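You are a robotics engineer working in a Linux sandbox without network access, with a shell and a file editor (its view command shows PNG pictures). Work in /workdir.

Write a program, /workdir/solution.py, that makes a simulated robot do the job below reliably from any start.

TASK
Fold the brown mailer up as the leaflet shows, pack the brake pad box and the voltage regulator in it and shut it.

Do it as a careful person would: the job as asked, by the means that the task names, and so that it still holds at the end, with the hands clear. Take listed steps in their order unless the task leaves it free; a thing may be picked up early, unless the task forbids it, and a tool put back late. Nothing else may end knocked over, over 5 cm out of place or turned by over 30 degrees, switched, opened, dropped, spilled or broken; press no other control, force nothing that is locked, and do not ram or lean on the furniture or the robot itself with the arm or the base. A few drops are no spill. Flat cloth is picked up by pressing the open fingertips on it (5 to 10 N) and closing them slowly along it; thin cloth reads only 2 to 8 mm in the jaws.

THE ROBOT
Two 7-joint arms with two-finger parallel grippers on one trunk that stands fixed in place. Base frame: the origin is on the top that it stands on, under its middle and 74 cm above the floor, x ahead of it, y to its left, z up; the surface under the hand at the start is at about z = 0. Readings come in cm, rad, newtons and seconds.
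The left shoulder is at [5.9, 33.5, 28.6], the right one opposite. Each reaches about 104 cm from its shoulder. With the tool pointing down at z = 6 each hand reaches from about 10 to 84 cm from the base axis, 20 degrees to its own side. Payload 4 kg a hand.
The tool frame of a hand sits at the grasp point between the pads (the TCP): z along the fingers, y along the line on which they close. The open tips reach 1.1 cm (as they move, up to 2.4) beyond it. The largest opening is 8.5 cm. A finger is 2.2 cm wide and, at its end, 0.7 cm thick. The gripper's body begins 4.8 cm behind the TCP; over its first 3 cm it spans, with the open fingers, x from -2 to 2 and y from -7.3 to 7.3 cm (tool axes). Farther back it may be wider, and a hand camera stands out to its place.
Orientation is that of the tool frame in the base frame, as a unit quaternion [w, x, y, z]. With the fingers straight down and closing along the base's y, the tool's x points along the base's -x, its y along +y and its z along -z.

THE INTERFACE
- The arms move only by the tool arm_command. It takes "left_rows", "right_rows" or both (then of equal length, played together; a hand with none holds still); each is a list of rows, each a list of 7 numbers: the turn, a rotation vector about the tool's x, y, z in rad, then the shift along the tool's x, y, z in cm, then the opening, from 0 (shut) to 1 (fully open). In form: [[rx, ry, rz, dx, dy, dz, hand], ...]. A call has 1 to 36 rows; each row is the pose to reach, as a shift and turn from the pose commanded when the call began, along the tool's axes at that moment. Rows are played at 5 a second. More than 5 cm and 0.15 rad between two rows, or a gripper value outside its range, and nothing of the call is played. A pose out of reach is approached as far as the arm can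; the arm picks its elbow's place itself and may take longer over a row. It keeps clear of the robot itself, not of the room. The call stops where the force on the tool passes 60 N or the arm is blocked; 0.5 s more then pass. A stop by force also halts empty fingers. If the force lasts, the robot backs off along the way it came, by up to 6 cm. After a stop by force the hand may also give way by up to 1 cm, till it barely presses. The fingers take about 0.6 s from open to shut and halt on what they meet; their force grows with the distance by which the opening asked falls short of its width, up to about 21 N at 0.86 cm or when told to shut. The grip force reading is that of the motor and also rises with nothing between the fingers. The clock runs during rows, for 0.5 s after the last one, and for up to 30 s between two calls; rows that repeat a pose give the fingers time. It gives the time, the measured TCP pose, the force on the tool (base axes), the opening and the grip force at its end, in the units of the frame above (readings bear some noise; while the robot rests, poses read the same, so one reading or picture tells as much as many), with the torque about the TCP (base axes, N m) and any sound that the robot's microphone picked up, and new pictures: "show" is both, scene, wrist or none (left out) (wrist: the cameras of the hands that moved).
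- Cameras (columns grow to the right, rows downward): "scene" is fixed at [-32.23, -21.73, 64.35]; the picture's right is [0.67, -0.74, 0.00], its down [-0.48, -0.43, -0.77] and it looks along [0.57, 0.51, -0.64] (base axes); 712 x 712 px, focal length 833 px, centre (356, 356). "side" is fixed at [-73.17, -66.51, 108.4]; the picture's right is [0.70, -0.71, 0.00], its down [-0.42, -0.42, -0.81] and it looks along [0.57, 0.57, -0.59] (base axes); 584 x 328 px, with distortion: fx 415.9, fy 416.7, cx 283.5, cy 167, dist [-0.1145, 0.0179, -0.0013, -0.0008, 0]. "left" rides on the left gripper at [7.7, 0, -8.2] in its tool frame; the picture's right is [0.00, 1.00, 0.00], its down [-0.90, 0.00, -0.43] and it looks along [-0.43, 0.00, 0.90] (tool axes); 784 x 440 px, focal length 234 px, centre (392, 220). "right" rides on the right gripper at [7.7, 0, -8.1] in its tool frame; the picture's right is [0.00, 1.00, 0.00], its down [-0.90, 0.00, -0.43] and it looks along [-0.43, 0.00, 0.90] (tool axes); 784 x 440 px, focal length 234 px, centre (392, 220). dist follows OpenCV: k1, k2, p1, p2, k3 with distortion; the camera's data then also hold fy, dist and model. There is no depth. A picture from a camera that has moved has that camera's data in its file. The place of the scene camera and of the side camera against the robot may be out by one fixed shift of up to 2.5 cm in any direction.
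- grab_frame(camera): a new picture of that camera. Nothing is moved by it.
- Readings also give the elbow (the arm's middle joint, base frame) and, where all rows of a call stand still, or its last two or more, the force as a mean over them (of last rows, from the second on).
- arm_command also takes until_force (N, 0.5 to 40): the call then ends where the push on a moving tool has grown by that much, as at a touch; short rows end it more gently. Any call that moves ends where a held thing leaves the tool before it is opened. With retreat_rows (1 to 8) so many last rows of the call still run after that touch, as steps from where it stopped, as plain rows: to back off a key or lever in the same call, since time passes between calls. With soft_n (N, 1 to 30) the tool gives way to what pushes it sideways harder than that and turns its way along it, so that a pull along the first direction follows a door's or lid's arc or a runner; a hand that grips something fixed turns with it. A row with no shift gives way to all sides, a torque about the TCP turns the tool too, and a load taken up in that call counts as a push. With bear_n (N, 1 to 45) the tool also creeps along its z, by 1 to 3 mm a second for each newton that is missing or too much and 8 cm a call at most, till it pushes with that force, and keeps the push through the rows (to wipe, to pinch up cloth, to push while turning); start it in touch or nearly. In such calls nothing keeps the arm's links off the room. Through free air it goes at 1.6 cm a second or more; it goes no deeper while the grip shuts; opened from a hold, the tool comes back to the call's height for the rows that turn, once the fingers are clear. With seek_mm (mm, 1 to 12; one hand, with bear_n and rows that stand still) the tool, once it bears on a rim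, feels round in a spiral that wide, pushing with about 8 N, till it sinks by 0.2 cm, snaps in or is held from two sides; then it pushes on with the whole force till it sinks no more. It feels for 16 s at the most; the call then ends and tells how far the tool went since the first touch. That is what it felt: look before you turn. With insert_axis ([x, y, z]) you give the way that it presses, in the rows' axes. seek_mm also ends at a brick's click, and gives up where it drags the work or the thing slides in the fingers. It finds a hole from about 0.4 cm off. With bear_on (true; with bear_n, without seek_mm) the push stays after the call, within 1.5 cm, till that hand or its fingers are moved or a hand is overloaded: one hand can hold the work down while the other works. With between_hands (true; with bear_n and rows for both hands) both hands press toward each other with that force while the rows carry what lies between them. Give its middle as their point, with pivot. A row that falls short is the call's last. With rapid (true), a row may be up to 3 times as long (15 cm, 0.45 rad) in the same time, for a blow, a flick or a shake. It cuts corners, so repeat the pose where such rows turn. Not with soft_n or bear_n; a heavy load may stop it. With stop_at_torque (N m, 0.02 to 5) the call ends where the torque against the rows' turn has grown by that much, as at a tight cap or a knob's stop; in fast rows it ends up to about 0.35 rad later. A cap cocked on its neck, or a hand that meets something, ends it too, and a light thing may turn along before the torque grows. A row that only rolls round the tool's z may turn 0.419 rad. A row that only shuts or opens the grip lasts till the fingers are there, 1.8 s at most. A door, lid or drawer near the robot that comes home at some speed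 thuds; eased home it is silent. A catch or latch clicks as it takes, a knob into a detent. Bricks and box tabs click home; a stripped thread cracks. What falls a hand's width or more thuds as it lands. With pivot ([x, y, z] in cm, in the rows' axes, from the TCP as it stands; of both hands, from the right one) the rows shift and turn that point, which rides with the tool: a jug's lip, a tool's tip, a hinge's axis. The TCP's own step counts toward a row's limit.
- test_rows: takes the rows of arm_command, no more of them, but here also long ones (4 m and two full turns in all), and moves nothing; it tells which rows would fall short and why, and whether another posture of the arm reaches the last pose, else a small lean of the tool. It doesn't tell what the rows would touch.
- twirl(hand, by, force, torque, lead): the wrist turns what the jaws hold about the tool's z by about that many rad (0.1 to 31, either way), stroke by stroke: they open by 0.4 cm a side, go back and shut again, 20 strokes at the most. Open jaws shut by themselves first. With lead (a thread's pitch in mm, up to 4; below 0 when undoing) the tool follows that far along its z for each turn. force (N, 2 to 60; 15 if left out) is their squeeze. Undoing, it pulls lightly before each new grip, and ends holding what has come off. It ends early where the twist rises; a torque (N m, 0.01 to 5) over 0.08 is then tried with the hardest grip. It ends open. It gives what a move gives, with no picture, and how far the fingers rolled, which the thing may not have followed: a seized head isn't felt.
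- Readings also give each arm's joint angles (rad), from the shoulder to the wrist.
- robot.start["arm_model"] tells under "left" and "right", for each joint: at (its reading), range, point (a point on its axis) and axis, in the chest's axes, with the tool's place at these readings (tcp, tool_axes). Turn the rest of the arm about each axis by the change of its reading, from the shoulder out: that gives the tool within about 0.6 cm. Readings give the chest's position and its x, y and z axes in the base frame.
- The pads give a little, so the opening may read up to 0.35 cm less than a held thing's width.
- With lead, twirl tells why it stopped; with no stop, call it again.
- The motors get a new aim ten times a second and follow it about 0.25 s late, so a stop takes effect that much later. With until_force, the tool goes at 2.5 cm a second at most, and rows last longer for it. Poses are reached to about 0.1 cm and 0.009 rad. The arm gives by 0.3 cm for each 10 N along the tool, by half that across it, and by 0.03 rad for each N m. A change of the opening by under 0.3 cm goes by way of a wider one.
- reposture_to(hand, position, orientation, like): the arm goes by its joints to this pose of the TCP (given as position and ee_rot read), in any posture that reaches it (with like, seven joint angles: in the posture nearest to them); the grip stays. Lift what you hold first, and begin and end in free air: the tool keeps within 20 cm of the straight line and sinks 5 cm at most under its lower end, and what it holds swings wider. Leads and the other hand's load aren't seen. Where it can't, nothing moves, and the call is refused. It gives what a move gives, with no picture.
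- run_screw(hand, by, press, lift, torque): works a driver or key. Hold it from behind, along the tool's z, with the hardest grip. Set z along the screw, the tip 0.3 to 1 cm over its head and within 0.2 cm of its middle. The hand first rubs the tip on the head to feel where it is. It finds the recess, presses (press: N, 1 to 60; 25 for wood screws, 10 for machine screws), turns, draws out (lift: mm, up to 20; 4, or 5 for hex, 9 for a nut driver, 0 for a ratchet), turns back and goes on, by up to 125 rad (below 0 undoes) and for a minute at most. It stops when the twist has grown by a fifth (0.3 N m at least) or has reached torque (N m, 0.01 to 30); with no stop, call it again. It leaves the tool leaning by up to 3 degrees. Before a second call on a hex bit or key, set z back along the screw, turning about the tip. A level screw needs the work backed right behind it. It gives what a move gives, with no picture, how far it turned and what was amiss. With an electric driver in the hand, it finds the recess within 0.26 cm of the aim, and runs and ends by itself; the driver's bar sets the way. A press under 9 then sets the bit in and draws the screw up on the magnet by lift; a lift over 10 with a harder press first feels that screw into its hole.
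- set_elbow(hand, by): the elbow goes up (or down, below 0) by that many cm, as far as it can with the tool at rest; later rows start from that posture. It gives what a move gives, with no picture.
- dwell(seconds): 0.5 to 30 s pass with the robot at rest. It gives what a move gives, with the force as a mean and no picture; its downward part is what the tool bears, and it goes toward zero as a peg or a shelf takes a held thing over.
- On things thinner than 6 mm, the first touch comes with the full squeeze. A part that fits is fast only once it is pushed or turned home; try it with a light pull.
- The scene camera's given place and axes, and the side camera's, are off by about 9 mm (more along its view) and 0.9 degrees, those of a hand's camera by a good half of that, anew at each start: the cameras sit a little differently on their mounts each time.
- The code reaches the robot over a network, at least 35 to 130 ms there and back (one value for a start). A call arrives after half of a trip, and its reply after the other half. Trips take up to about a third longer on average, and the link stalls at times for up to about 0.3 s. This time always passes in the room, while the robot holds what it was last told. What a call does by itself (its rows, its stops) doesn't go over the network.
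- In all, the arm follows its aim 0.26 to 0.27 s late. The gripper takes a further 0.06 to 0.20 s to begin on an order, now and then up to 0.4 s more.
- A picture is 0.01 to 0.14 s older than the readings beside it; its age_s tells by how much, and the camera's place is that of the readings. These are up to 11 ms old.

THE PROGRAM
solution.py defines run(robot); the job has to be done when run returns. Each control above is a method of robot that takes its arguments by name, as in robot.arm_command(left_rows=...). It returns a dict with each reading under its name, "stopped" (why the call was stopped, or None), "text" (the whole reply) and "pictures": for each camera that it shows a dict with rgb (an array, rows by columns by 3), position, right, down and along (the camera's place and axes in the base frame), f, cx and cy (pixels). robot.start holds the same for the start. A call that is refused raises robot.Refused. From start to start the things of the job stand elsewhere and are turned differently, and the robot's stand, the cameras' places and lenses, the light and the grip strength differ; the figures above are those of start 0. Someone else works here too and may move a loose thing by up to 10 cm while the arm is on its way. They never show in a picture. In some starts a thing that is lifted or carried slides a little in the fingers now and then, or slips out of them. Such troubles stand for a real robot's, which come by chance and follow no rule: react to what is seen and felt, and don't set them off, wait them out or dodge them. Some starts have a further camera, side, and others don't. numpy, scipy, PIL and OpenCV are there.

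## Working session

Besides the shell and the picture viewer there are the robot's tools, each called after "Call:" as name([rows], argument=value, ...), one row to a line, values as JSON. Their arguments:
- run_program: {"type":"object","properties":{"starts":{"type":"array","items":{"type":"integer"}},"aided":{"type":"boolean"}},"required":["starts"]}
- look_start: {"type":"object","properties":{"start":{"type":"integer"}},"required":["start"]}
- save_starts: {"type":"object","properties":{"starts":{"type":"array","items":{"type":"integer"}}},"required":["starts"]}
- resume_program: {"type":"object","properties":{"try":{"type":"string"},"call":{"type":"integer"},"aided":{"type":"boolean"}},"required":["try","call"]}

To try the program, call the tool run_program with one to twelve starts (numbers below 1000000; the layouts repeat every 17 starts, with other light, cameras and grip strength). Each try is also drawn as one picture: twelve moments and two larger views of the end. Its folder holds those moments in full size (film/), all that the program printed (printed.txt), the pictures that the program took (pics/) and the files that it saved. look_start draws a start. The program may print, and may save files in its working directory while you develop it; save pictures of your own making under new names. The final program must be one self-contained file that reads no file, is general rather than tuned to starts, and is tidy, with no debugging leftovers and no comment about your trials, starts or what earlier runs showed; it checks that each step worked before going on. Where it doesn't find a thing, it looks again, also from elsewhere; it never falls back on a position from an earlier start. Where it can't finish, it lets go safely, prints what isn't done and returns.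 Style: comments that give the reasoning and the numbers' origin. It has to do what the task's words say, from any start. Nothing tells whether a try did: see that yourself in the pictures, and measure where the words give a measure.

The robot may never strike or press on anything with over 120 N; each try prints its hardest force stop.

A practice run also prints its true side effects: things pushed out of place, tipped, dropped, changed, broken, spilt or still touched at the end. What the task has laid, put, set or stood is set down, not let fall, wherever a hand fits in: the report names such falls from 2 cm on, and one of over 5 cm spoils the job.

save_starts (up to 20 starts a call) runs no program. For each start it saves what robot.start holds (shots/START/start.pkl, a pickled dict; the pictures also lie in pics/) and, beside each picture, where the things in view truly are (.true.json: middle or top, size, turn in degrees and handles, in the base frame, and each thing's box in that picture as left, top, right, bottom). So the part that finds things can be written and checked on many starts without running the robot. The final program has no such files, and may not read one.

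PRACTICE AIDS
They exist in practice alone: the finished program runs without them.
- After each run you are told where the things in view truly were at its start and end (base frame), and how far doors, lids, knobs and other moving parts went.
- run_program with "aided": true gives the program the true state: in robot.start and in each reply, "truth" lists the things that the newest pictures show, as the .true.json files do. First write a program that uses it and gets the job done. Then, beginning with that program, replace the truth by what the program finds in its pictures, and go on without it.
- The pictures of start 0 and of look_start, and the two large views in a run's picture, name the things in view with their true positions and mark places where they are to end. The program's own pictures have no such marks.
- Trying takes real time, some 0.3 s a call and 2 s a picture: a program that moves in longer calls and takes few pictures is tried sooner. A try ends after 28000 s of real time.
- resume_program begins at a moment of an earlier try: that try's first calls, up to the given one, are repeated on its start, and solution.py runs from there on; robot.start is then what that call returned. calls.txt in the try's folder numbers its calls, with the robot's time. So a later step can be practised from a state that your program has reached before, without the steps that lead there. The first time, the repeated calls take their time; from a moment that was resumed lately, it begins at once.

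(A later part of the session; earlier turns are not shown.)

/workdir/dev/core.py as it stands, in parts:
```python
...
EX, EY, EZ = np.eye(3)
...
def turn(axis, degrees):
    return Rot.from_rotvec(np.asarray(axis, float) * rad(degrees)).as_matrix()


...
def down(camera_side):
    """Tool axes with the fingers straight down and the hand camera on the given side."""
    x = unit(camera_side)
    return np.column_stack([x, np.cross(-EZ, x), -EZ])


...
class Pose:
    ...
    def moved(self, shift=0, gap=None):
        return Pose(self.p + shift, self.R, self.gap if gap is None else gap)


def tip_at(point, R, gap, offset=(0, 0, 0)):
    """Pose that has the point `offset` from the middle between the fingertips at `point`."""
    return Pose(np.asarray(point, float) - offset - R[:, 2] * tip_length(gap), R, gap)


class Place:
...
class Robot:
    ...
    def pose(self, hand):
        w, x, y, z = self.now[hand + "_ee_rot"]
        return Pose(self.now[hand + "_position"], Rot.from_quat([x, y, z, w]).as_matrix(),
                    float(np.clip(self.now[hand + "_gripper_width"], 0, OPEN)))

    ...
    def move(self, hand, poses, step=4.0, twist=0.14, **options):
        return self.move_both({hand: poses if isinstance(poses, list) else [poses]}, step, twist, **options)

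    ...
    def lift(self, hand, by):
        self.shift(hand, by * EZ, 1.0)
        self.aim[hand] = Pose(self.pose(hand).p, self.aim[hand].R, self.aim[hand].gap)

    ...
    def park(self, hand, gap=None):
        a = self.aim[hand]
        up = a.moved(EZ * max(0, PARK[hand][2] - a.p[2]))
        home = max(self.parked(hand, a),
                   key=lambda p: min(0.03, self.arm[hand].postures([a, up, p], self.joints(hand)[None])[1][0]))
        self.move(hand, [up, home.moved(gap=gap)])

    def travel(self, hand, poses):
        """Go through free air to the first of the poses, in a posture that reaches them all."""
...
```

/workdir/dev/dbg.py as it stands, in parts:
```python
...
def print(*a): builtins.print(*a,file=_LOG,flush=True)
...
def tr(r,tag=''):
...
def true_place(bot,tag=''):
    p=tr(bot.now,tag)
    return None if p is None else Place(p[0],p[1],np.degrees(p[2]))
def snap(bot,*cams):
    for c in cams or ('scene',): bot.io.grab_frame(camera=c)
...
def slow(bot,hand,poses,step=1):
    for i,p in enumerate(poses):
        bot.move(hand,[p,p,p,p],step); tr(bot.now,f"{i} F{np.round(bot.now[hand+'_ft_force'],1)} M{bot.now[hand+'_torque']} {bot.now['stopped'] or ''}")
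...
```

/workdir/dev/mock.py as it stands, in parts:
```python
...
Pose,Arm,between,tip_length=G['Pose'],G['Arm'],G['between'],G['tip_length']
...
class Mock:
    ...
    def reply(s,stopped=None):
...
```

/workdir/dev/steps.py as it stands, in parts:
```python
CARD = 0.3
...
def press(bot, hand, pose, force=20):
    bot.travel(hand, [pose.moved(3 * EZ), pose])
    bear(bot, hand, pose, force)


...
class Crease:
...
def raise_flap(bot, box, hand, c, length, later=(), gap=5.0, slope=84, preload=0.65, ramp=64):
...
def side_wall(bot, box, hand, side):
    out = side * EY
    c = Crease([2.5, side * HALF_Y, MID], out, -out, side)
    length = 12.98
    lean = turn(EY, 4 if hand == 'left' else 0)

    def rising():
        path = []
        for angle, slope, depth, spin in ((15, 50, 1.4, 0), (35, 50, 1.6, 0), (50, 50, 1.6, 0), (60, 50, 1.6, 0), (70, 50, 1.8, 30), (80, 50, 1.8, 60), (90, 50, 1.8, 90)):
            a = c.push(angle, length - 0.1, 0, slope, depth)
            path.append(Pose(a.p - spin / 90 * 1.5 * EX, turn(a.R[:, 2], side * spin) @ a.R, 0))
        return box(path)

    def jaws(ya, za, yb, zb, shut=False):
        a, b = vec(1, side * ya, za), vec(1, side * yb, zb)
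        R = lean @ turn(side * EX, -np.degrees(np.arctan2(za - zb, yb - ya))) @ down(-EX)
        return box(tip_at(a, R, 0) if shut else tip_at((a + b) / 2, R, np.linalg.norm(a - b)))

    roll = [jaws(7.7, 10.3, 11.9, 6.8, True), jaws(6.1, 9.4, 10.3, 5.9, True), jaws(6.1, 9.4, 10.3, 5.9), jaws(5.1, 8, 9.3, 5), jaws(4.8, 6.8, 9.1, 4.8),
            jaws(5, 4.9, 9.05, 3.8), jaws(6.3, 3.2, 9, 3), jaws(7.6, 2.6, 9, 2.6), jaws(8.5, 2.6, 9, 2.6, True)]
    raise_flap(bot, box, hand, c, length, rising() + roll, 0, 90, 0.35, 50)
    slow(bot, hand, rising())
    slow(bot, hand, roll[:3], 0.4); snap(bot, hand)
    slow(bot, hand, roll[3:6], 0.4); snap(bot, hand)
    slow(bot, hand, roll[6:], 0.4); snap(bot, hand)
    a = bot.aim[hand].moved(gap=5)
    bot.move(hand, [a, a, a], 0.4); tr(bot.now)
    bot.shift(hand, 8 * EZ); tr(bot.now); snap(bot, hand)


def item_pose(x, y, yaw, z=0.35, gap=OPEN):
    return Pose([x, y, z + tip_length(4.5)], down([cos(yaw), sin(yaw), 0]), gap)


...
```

```bash
cd /workdir/dev; ./L | grep "^ go" | cut -c140-400; cat ../runs/032*/printed.txt | tail -5; tail -4 ../runs/032*/calls.txt
cat > m2.py <<'E'
def run(robot):
    bot=Robot(robot); box=Place(28.2,17.4,-1); hand='left'; R=turn(EY,4)@down(-EX)
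    at=lambda z:box(tip_at([0.5,8.3,z],R,0))
    bot.move(hand,[at(10),at(7.2)],1)
    for z in (6.7,6.5,6.3,6.1,5.9,5.7,7.5):
        slow(bot,hand,[at(z)],.2); print([k for k in bot.now if not k.startswith(('left','right'))])
    bot.move(hand,box(tip_at([3,1,8],turn(EY,4)@turn(EX,15)@down(-EX),8)),1); snap(bot,hand)
    for t in bot.now['truth']:
        if 'left' in t['name'] and 'wall' in t['name']: print(t)
E
./B m2.py
```

```text
0.5 1.9] 
.5 1.8] 
.5 1.8] 
0.5 1.8] 
0.5 1.8] stopped in row 4 (left hand): the held thing left the tool; the commanded pose is now the 
0.5 1.9] 
1.8] 
. 0.5 1.9] 
 0.5 1.9] 
 0.5 1.9] 
0.8 2.2] 
180 518.4 s grab_frame
181 522.2 s arm_command
182 523.4 s arm_command
183 523.5 s grab_frame
```

Call:
resume_program(try="032_start7", call=182, aided=true)

```text
start 7: the program ran to its end; ended at 541 s after 10 calls; force stops 0; side effects: returns is still touched; returns right dust is still touched; returns right back ear is still touched; returns right side is still touched; picture: runs/033_start7/film.png
truly, at the start (base frame, cm): brown mailer middle [9.0, 14.6, 0.2], turned -91.0 degrees; brake pad box middle [27.0, -3.2, 0.9], turned -22.0 degrees; brown mailer inside top [9.4, 14.6, 0.3], turned -91.0 degrees; voltage regulator middle [26.6, 44.3, 0.9], turned 151.0 degrees; mailer leaflet middle [50.0, 21.8, 13.3], turned -89.0 degrees; brown mailer tuck flap middle [33.2, 14.2, 0.2], turned to -0.0 degrees (shut 90.0, open 0.0); brown mailer right lid wing middle [25.3, 4.3, 0.2], turned to 0.0 degrees (shut 90.0, open 0.0); brown mailer lid middle [25.5, 14.3, 0.2], turned to -0.0 degrees (shut 90.0, open 0.0); brown mailer left lid wing middle [25.6, 24.3, 0.2], turned to 0.0 degrees (shut 90.0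, open 0.0); brown mailer back wall middle [17.3, 14.5, 0.2], turned to -0.0 degrees (shut 90.0, open 0.0); brown mailer right back ear middle [17.0, 3.7, 0.2], turned to 0.0 degrees (shut 90.0, open 0.0); red plug middle [23.2, -11.4, 0.7], turned -90.0 degrees; brown mailer left back ear middle [17.4, 25.2, 0.2], turned to 0.0 degrees (shut 90.0, open 0.0); red plug middle [23.2, -16.6, 0.7], turned -90.0 degrees; blue plug middle [23.2, -19.9, 0.7], turned -90.0 degrees
truly, at the end (base frame, cm): brown mailer middle [28.2, 17.4, 0.2], turned -91.0 degrees; brake pad box middle [35.0, -18.1, 0.9], turned -90.0 degrees; brown mailer inside top [28.6, 17.4, 0.3], turned -91.0 degrees; voltage regulator middle [32.0, 46.0, 0.9], turned 180.0 degrees; brown mailer right back ear middle [31.3, 9.1, 3.4], turned to 96.2 degrees (shut 90.0, open 0.0); brown mailer right outer wall middle [27.9, 5.4, 0.1], turned to 0.0 degrees (shut 90.0, open 0.0); brown mailer right front ear middle [25.0, 8.8, 3.2], turned to 84.4 degrees (shut 90.0, open 0.0); brown mailer left wall top middle [28.4, 25.9, 6.5], turned to 89.5 degrees (shut 90.0, open 0.0); brown mailer lid middle [36.2, 17.2, 10.9], turned to -18.2 degrees (shut 90.0, open 0.0); brown mailer left back ear middle [31.6, 25.9, 3.4], turned to 89.4 degrees (shut 90.0, open 0.0); brown mailer left inner wall middle [28.4, 25.6, 3.4], turned to 89.9 degrees (shut 90.0, open 0.0); brown mailer back wall middle [33.7, 17.3, 3.3], turned to 83.2 degrees (shut 90.0, open 0.0); brown mailer right wall top middle [27.9, 1.9, 0.2], turned to 0.5 degrees (shut 90.0, open 0.0); brown mailer left outer wall middle [28.4, 26.3, 3.3], turned to 89.5 degrees (shut 90.0, open 0.0); brown mailer left lid wing middle [36.4, 27.2, 10.9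], turned to -0.2 degrees (shut 90.0, open 0.0); brown mailer left front ear middle [25.4, 26.0, 3.2], turned to 89.4 degrees (shut 90.0, open 0.0)
truly, parts that move: brown mailer tuck flap turns from 90 (shut) to 0 (open) degrees: -0 at the start, -0 to -0 on the way, -0 at the end; brown mailer right lid wing turns from 90 (shut) to 0 (open) degrees: 0 at the start, 0 to 0 on the way, 0 at the end; brown mailer lid turns from 90 (shut) to 0 (open) degrees: -0 at the start, -18.2 to -0 on the way, -18.2 at the end; brown mailer left lid wing turns from 90 (shut) to 0 (open) degrees: 0 at the start, -0.2 to 0 on the way, -0.2 at the end; brown mailer back wall turns from 90 (shut) to 0 (open) degrees: -0 at the start, -0 to 83.4 on the way, 83.2 at the end; brown mailer right back ear turns from 90 (shut) to 0 (open) degrees: 0 at the start, 0 to 102 on the way, 96.2 at the end; brown mailer left back ear turns from 90 (shut) to 0 (open) degrees: 0 at the start, 0 to 91 on the way, 89.4 at the end; brown mailer left wall top turns from 90 (shut) to 0 (open) degrees: 91.2 at the start, 73.3 to 91.2 on the way, 89.5 at the end
```

```bash
cd /workdir/dev; ./LS | sed -E 's/ (L|r[FB]e|rW)=-?[0-9]+//g' | grep -v "^right\|^chest"; ./V p1
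```

```text
033_start7
 go l 527.1 [29.1 25.8 9.1] err [0.12 0.07 0.02] 0.003 F [-1.3, 0.4, 6.0] w 0.03 other [ 0. -0. -0.] [-2. -1. 29.] q [-0.5 0.5 -1. 2.4 0.7 0.7 2.1] ['heard: click']
TR 0 F[-1.3 0.4 6. ] M[0.02, -0.04, 0.03] 527.1 ([28.2, 17.4, 0.2], -1.0, 0) F=88 B=83 lFe=89 lBe=90 lO=90 lT=82 lI=98 ['heard: click']
['stopped', 'text', 'time', 'chest position', 'chest axes', 'heard', 'truth', 'pictures']
TR 0 F[-2.4 0. 10. ] M[-0.01, 0.0, 0.01] 528.6 ([28.2, 17.4, 0.2], -1.2, 0) F=88 B=83 lFe=90 lBe=90 lO=90 lT=85 lI=94
['stopped', 'text', 'time', 'chest position', 'chest axes', 'truth', 'pictures']
TR 0 F[-2.5 0.8 16. ] M[0.0, -0.1, 0.03] 530.1 ([28.2, 17.4, 0.2], -1.2, 0) F=88 B=83 lFe=90 lBe=90 lO=90 lT=88 lI=92
['stopped', 'text', 'time', 'chest position', 'chest axes', 'truth', 'pictures']
TR 0 F[-1.4 1. 19.7] M[0.02, -0.18, -0.01] 531.8 ([28.2, 17.4, 0.2], -1.2, 0) F=88 B=83 lFe=90 lBe=90 lO=90 lT=88 lI=91
['stopped', 'text', 'time', 'chest position', 'chest axes', 'truth', 'pictures']
TR 0 F[-1.2 -0.8 25.1] M[0.06, -0.22, 0.04] 533.2 ([28.2, 17.4, 0.2], -1.2, 0) F=88 B=83 lFe=90 lBe=91 lO=90 lT=89 lI=90
['stopped', 'text', 'time', 'chest position', 'chest axes', 'truth', 'pictures']
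TR 0 F[-3.3 1.2 32.7] M[0.06, -0.25, 0.06] 534.9 ([28.2, 17.4, 0.2], -1.2, 0) F=88 B=83 lFe=90 lBe=91 lO=90 lT=90 lI=90
['stopped', 'text', 'time', 'chest position', 'chest axes', 'truth', 'pictures']
TR 0 F[0. 0. 1.] M[-0.05, 0.06, 0.02] 538.2 ([28.2, 17.4, 0.2], -1.2, 0) F=88 B=83 lFe=90 lBe=89 lO=90 lT=90 lI=90
['stopped', 'text', 'time', 'chest position', 'chest axes', 'truth', 'pictures']
 go l 541.1 [30.5 21.1 9.4] err [-0.79 3.08 0.16] 0.093 F [-1.1, 10.9, 2.8] w 6.05 other [ 0. -0.2 0. ] [-3. -6. 29.] q [ 0.1 0.5 -0.6 2.2 0.5 0.8 2.1] ['left hand out of reach, approached as far as the arm can: row 7 (row 7: the arm would meet the other arm; short by 0.8 cm and 0.035 rad)']
{'name': 'brown mailer left wall top', 'centre': [28.4, 25.9, 6.5], 'moves': 'turns', 'axis': [1.0, -0.02, 0.0], 'pivot': [28.4, 26.3, 6.5], 'now': 89.5, 'shut_open': [90.0, 0.0]}
{'name': 'brown mailer left inner wall', 'centre': [28.4, 25.6, 3.4], 'handles': [[28.4, 25.5, 1.1]], 'moves': 'turns', 'axis': [1.0, -0.02, 0.0], 'pivot': [28.4, 25.6, 6.5], 'now': 89.9, 'shut_open': [90.0, 0.0]}
{'name': 'brown mailer left outer wall', 'centre': [28.4, 26.3, 3.3], 'moves': 'turns', 'axis': [1.0, -0.02, 0.0], 'pivot': [28.4, 26.2, 0.2], 'now': 89.5, 'shut_open': [90.0, 0.0]}
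['033_start7/pics/241_left.png']
```

```bash
cd /workdir/dev
python3 - <<'E'
s=open('steps.py').read()
a=s.index("            jaws(5, 4.9, 9.05, 3.8)"); b=s.index("def item_pose")
s=s[:a]+'''            jaws(5, 4.9, 9.05, 3.8), jaws(5.4, 3, 9.1, 2.3), jaws(6, 1.7, 9.1, 1.3), jaws(6.8, 1.3, 9.1, 1.2)]
    raise_flap(bot, box, hand, c, length, rising() + roll, 0, 90, 0.35 if side > 0 else 0.45, 50)
    bot.move(hand, rising() + roll[:2], 0.8, 0.1); tr(bot.now)
    bot.move(hand, roll[2:3] * 3 + roll[3:], 0.4); tr(bot.now)
    for _ in range(3):
        if bot.move(hand, [jaws(8.3, 1.2, 9, 1.2, True)] * 5, 0.3):
            break
    tr(bot.now, bot.now[hand + '_gripper_width'])
    a = bot.aim[hand].moved(gap=1.8)
    bot.move(hand, [a, a, a, a.moved(7 * EZ)], 1); tr(bot.now)
    top = jaws(8.3, 6.7, 9, 6.7, True)
    bot.move(hand, [top.moved(1.5 * EZ)] * 2 + [top.moved(0.2 * EZ)], 0.5)
    bot.move(hand, [top] * 8, bear_n=28); tr(bot.now, bot.now[hand + '_ft_force'])
    bot.aim[hand] = bot.pose(hand).moved(gap=0)
    bot.park(hand); tr(bot.now)


'''+s[b:]
open('steps.py','w').write(s)
E
cat > m2.py <<'E'
def go(bot,box):
    bot.park('left'); bot.lift('right',2); bot.park('right')
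    press(bot, 'left', box(tip_at([-0.2, 4.8, CARD+0.2], turn(EY,4)@turn(EX,-10)@down(EY), 0)), 35); tr(bot.now)
    side_wall(bot,box,'right',-1)
    bot.lift('left',2); bot.park('left'); snap(bot)
    bot.travel('right',[box(Pose([-4,0,16],down(-EX),8.5))]); snap(bot,'right'); tr(bot.now)
def run(robot):
    bot=Robot(robot)
    go(bot,true_place(bot))
def dry(robot):
    go(Robot(robot),Place(28,17,0))
E
./B m2.py; python3 mock.py 7; tail -4 ../runs/033*/calls.txt
```

```text
7 bear:279<press:275<go:496 | left IK 0.10 [ 0.   0.6 -0.3  2.5 -0.4  0.1 -1.5][28. 22.  3.]
8 bear:280<press:275<go:496 | left IK 0.10 [ 0.   0.6 -0.3  2.5 -0.4  0.1 -1.4][28. 22.  3.]
26 lift:193<go:498<dry:504 | left IK 0.11 [ 0.   0.5 -0.2  2.5 -0.4  0.2 -1.4][28. 22.  4.]
calls 32 time 82
189 534.9 s arm_command
190 538.2 s arm_command
191 541.1 s arm_command
192 541.2 s grab_frame
```

```bash
cd /workdir; ls; ls dev; wc -l dev/*.py; cat dev/core.py
```

```text
__pycache__
dev
pics
runs
shots
solution.py
start0
B
L
LS
V
core.py
dbg.py
e1.py
e2.py
e3.py
e4.py
lay.py
lib0.py
m1.py
m2.py
mock.py
poses.npy
steps.py
  229 dev/core.py
   35 dev/dbg.py
   12 dev/e1.py
   18 dev/e2.py
   16 dev/e3.py
   34 dev/e4.py
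   17 dev/lay.py
   53 dev/lib0.py
    9 dev/m1.py
   11 dev/m2.py
   79 dev/mock.py
  229 dev/steps.py
  742 total
import numpy as np
from scipy.spatial.transform import Rotation as Rot

HANDS = ("left", "right")
EX, EY, EZ = np.eye(3)
rad = np.radians


def vec(*v):
    return np.array(v, float)


def unit(v):
    return np.asarray(v, float) / np.linalg.norm(v)


def turn(axis, degrees):
    return Rot.from_rotvec(np.asarray(axis, float) * rad(degrees)).as_matrix()


def rotvec(R):
    return Rot.from_matrix(R).as_rotvec()


def sin(degrees):
    return np.sin(rad(degrees))


def cos(degrees):
    return np.cos(rad(degrees))


def down(camera_side):
    """Tool axes with the fingers straight down and the hand camera on the given side."""
    x = unit(camera_side)
    return np.column_stack([x, np.cross(-EZ, x), -EZ])


OPEN = 8.5
PARK = {"left": vec(34, 48, 24), "right": vec(33, -10, 24)}


def tip_length(gap):
    return np.sqrt(5.715 ** 2 - (gap / 2 - 0.62) ** 2) - 3.29


class Pose:
    def __init__(self, p, R, gap):
        self.p, self.R, self.gap = np.asarray(p, float), R, gap

    def moved(self, shift=0, gap=None):
        return Pose(self.p + shift, self.R, self.gap if gap is None else gap)


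def tip_at(point, R, gap, offset=(0, 0, 0)):
    """Pose that has the point `offset` from the middle between the fingertips at `point`."""
    return Pose(np.asarray(point, float) - offset - R[:, 2] * tip_length(gap), R, gap)


class Place:
    def __init__(self, x, y, yaw):
        self.x, self.y, self.yaw = x, y, yaw
        self.o, self.R = vec(x, y, 0), turn(EZ, yaw)

    def __call__(self, a):
        if isinstance(a, Pose):
            return Pose(self.o + self.R @ a.p, self.R @ a.R, a.gap)
        if isinstance(a, list):
            return [self(b) for b in a]
        return self.o + np.asarray(a, float) @ self.R.T

    def local(self, a):
        if isinstance(a, Pose):
            return Pose(self.R.T @ (a.p - self.o), self.R.T @ a.R, a.gap)
        return (np.asarray(a, float) - self.o) @ self.R


def between(start, poses, step=4.0, twist=0.14):
    out = []
    for end in poses:
        v = rotvec(start.R.T @ end.R)
        n = int(np.ceil(max(1, np.linalg.norm(end.p - start.p) / step, np.linalg.norm(v) / twist,
                            abs(end.gap - start.gap) / min(2.5, 2 * step))))
        for t in np.arange(1, n + 1) / n:
            out.append(Pose(start.p + t * (end.p - start.p), start.R @ Rot.from_rotvec(t * v).as_matrix(),
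                            start.gap + t * (end.gap - start.gap)))
        start = end
    return out


class Arm:
    def __init__(self, model, chest):
        self.at, self.limits = np.array(model["at"]), np.array(model["range"])
        self.points = np.array(model["point"]) + chest
        self.axes = np.array([unit(a) for a in model["axis"]])
        self.tcp = np.array(model["tcp"]) + chest
        self.tool = Rot.from_matrix(np.array(model["tool_axes"]).T).as_matrix()
        self.K = np.array([np.cross(np.eye(3), a) for a in self.axes])

    def forward(self, q):
        """q: (n, 7)"""
        n = len(q)
        R, t = np.tile(np.eye(3), (n, 1, 1)), np.zeros((n, 3))
        points, axes = np.empty((n, 7, 3)), np.empty((n, 7, 3))
        for j, K in enumerate(self.K):
            points[:, j], axes[:, j] = R @ self.points[j] + t, R @ self.axes[j]
            a = (q[:, j] - self.at[j])[:, None, None]
            R = R @ (np.eye(3) + np.sin(a) * K + (1 - np.cos(a)) * (K @ K))
            t = points[:, j] - R @ self.points[j]
        return R @ self.tcp + t, R @ self.tool, points, axes

    def solve(self, q, p, R, rounds):
        lo, hi = self.limits.T
        for _ in range(rounds):
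            at, axes_now, points, axes = self.forward(q)
            miss = np.hstack([(p - at) / 30, rotvec(R @ axes_now.transpose(0, 2, 1))])
            J = np.concatenate([np.cross(axes, at[:, None] - points) / 30, axes], 2).transpose(0, 2, 1)
            inverse = J.transpose(0, 2, 1) @ np.linalg.inv(J @ J.transpose(0, 2, 1) + 1e-4 * np.eye(6))
            wish = 0.3 * (np.maximum(0, lo + 0.4 - q) - np.maximum(0, q - hi + 0.4))
            wish[:, 2] -= 0.05 * q[:, 2]
            dq = (inverse @ (miss[..., None] - J @ wish[..., None]))[..., 0] + wish
            q = np.clip(q + dq / np.maximum(1, np.abs(dq).max(1, keepdims=True) / 0.4), lo, hi)
        return q, np.linalg.norm(miss, axis=1)

    def postures(self, poses, q=None):
        """Joint paths along the poses, from `q` or several windings of the wrist, with their room to the limits."""
        path = [poses[0]] + between(poses[0], poses[1:], 3.0, 0.15)
        if q is None:
            w = path[0].p - 31 * path[0].R[:, 2] - self.points[1]
            q1 = np.arctan2(w[1], w[0]) * self.axes[0, 2]
            q = [[q1, 0.5, 0, 1.9, a, b, c] for a in (-1.8, 0, 1.8) for b in (-0.7, 0.7) for c in (-2.2, 0, 2.2)]
            q, miss = self.solve(np.array(q), path[0].p, path[0].R, 40)
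        track, room = [], np.full(len(q), 1.0)
        for pose in path:
            q, miss = self.solve(q, pose.p, pose.R, 4)
            gap = np.minimum(q - self.limits[:, 0], self.limits[:, 1] - q) * [1, 1, 1, 3, 1, 1, 1]
            room = np.minimum(room, gap.min(1) - 20 * miss)
            track.append(q)
        return np.array(track).transpose(1, 0, 2), room


class Robot:
    def __init__(self, robot):
        self.io, self.now = robot, robot.start
        self.arm = {h: Arm(robot.start["arm_model"][h], robot.start["chest position"]) for h in HANDS}
        self.aim = {h: self.pose(h) for h in HANDS}
        for h in HANDS:
            if self.now[h + "_finger_force"] > 8:
                self.aim[h].gap = 0

    def pose(self, hand):
        w, x, y, z = self.now[hand + "_ee_rot"]
        return Pose(self.now[hand + "_position"], Rot.from_quat([x, y, z, w]).as_matrix(),
                    float(np.clip(self.now[hand + "_gripper_width"], 0, OPEN)))

    def joints(self, hand):
        return np.array(self.now[hand + "_joint angles"])

    def rows(self, hand, path):
        a = self.aim[hand]
        return [[*map(float, rotvec(a.R.T @ b.R)), *map(float, a.R.T @ (b.p - a.p)),
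                 float(np.clip(b.gap / OPEN, 0, 1))] for b in path]

    def move_both(self, goals, step=4.0, twist=0.14, **options):
        paths = {h: between(self.aim[h], g, step, twist) for h, g in goals.items()}
        n = max(map(len, paths.values()))
        for i in range(0, n, 36):
            parts = {h: (p + [p[-1]] * n)[i:min(n, i + 36)] for h, p in paths.items()}
            self.now = self.io.arm_command(**{h + "_rows": self.rows(h, p) for h, p in parts.items()}, **options)
            for h, part in parts.items():
                got = self.pose(h)
                trace(self, h, part[-1])
                if self.now["stopped"]:
                    fine = between(self.aim[h], part, 0.03)
                    self.aim[h] = min(fine, key=lambda a: np.linalg.norm(a.p - got.p) + 5 * np.linalg.norm(a.R - got.R))
                    if np.linalg.norm(self.aim[h].p - got.p) > 0.3:
                        self.aim[h] = got.moved(gap=self.aim[h].gap)
                elif np.linalg.norm(part[-1].p - got.p) > 0.25 and np.linalg.norm(self.now[h + "_ft_force"]) < 2:
                    self.aim[h] = Pose(got.p, part[-1].R, part[-1].gap)
                else:
                    self.aim[h] = part[-1]
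            if self.now["stopped"]:
                return False
        return True

    def move(self, hand, poses, step=4.0, twist=0.14, **options):
        return self.move_both({hand: poses if isinstance(poses, list) else [poses]}, step, twist, **options)

    def shift(self, hand, by, step=4.0, gap=None, **options):
        return self.move(hand, self.aim[hand].moved(by, gap), step, **options)

    def lift(self, hand, by):
        self.shift(hand, by * EZ, 1.0)
        self.aim[hand] = Pose(self.pose(hand).p, self.aim[hand].R, self.aim[hand].gap)

    def parked(self, hand, a):
        """Poses at the hand's resting place that follow well on `a`: swung round the shoulder, upright or not."""
        was, then = (p - self.arm[hand].points[1] for p in (a.p - 31 * a.R[:, 2], PARK[hand]))
        swing = turn(EZ, np.degrees(np.arctan2(then[1], then[0]) - np.arctan2(was[1], was[0])))
        upright = Rot.align_vectors([-EZ], [a.R[:, 2]])[0].as_matrix() @ a.R
        return [Pose(PARK[hand], R, a.gap) for R in (swing @ upright, a.R, swing @ a.R)]

    def park(self, hand, gap=None):
        a = self.aim[hand]
        up = a.moved(EZ * max(0, PARK[hand][2] - a.p[2]))
        home = max(self.parked(hand, a),
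                   key=lambda p: min(0.03, self.arm[hand].postures([a, up, p], self.joints(hand)[None])[1][0]))
        self.move(hand, [up, home.moved(gap=gap)])

    def travel(self, hand, poses):
        """Go through free air to the first of the poses, in a posture that reaches them all."""
        first = poses[0]
        over = first.moved(EZ * max(0, PARK[hand][2] - first.p[2]))
        self.park(hand, first.gap)
        ways = []
        for home in self.parked(hand, first):
            track, room = self.arm[hand].postures([home, over] + poses)
            cost = (-np.minimum(room, 0.35) + 0.01 * np.abs(track[:, 0] - self.joints(hand)).sum(1)
                    + 0.01 * np.abs(np.diff(track, axis=1)).sum((1, 2)) + 0.1 * np.abs(track[:, :, 2]).max(1))
            best = np.argmin(cost)
            ways.append((cost[best], home, track[best], room[best]))
        _, home, track, room = min(ways, key=lambda w: w[0])
        print("travel", hand, "room", room.round(2), track[0].round(1), track[-1].round(1))
        x, y, z, w = Rot.from_matrix(home.R).as_quat()
        self.now = self.io.reposture_to(hand=hand, position=home.p.tolist(), orientation=[w, x, y, z],
                                        like=track[0].tolist())
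        self.aim[hand] = home
        trace(self, hand, home)
        return self.move(hand, [over, first])
```

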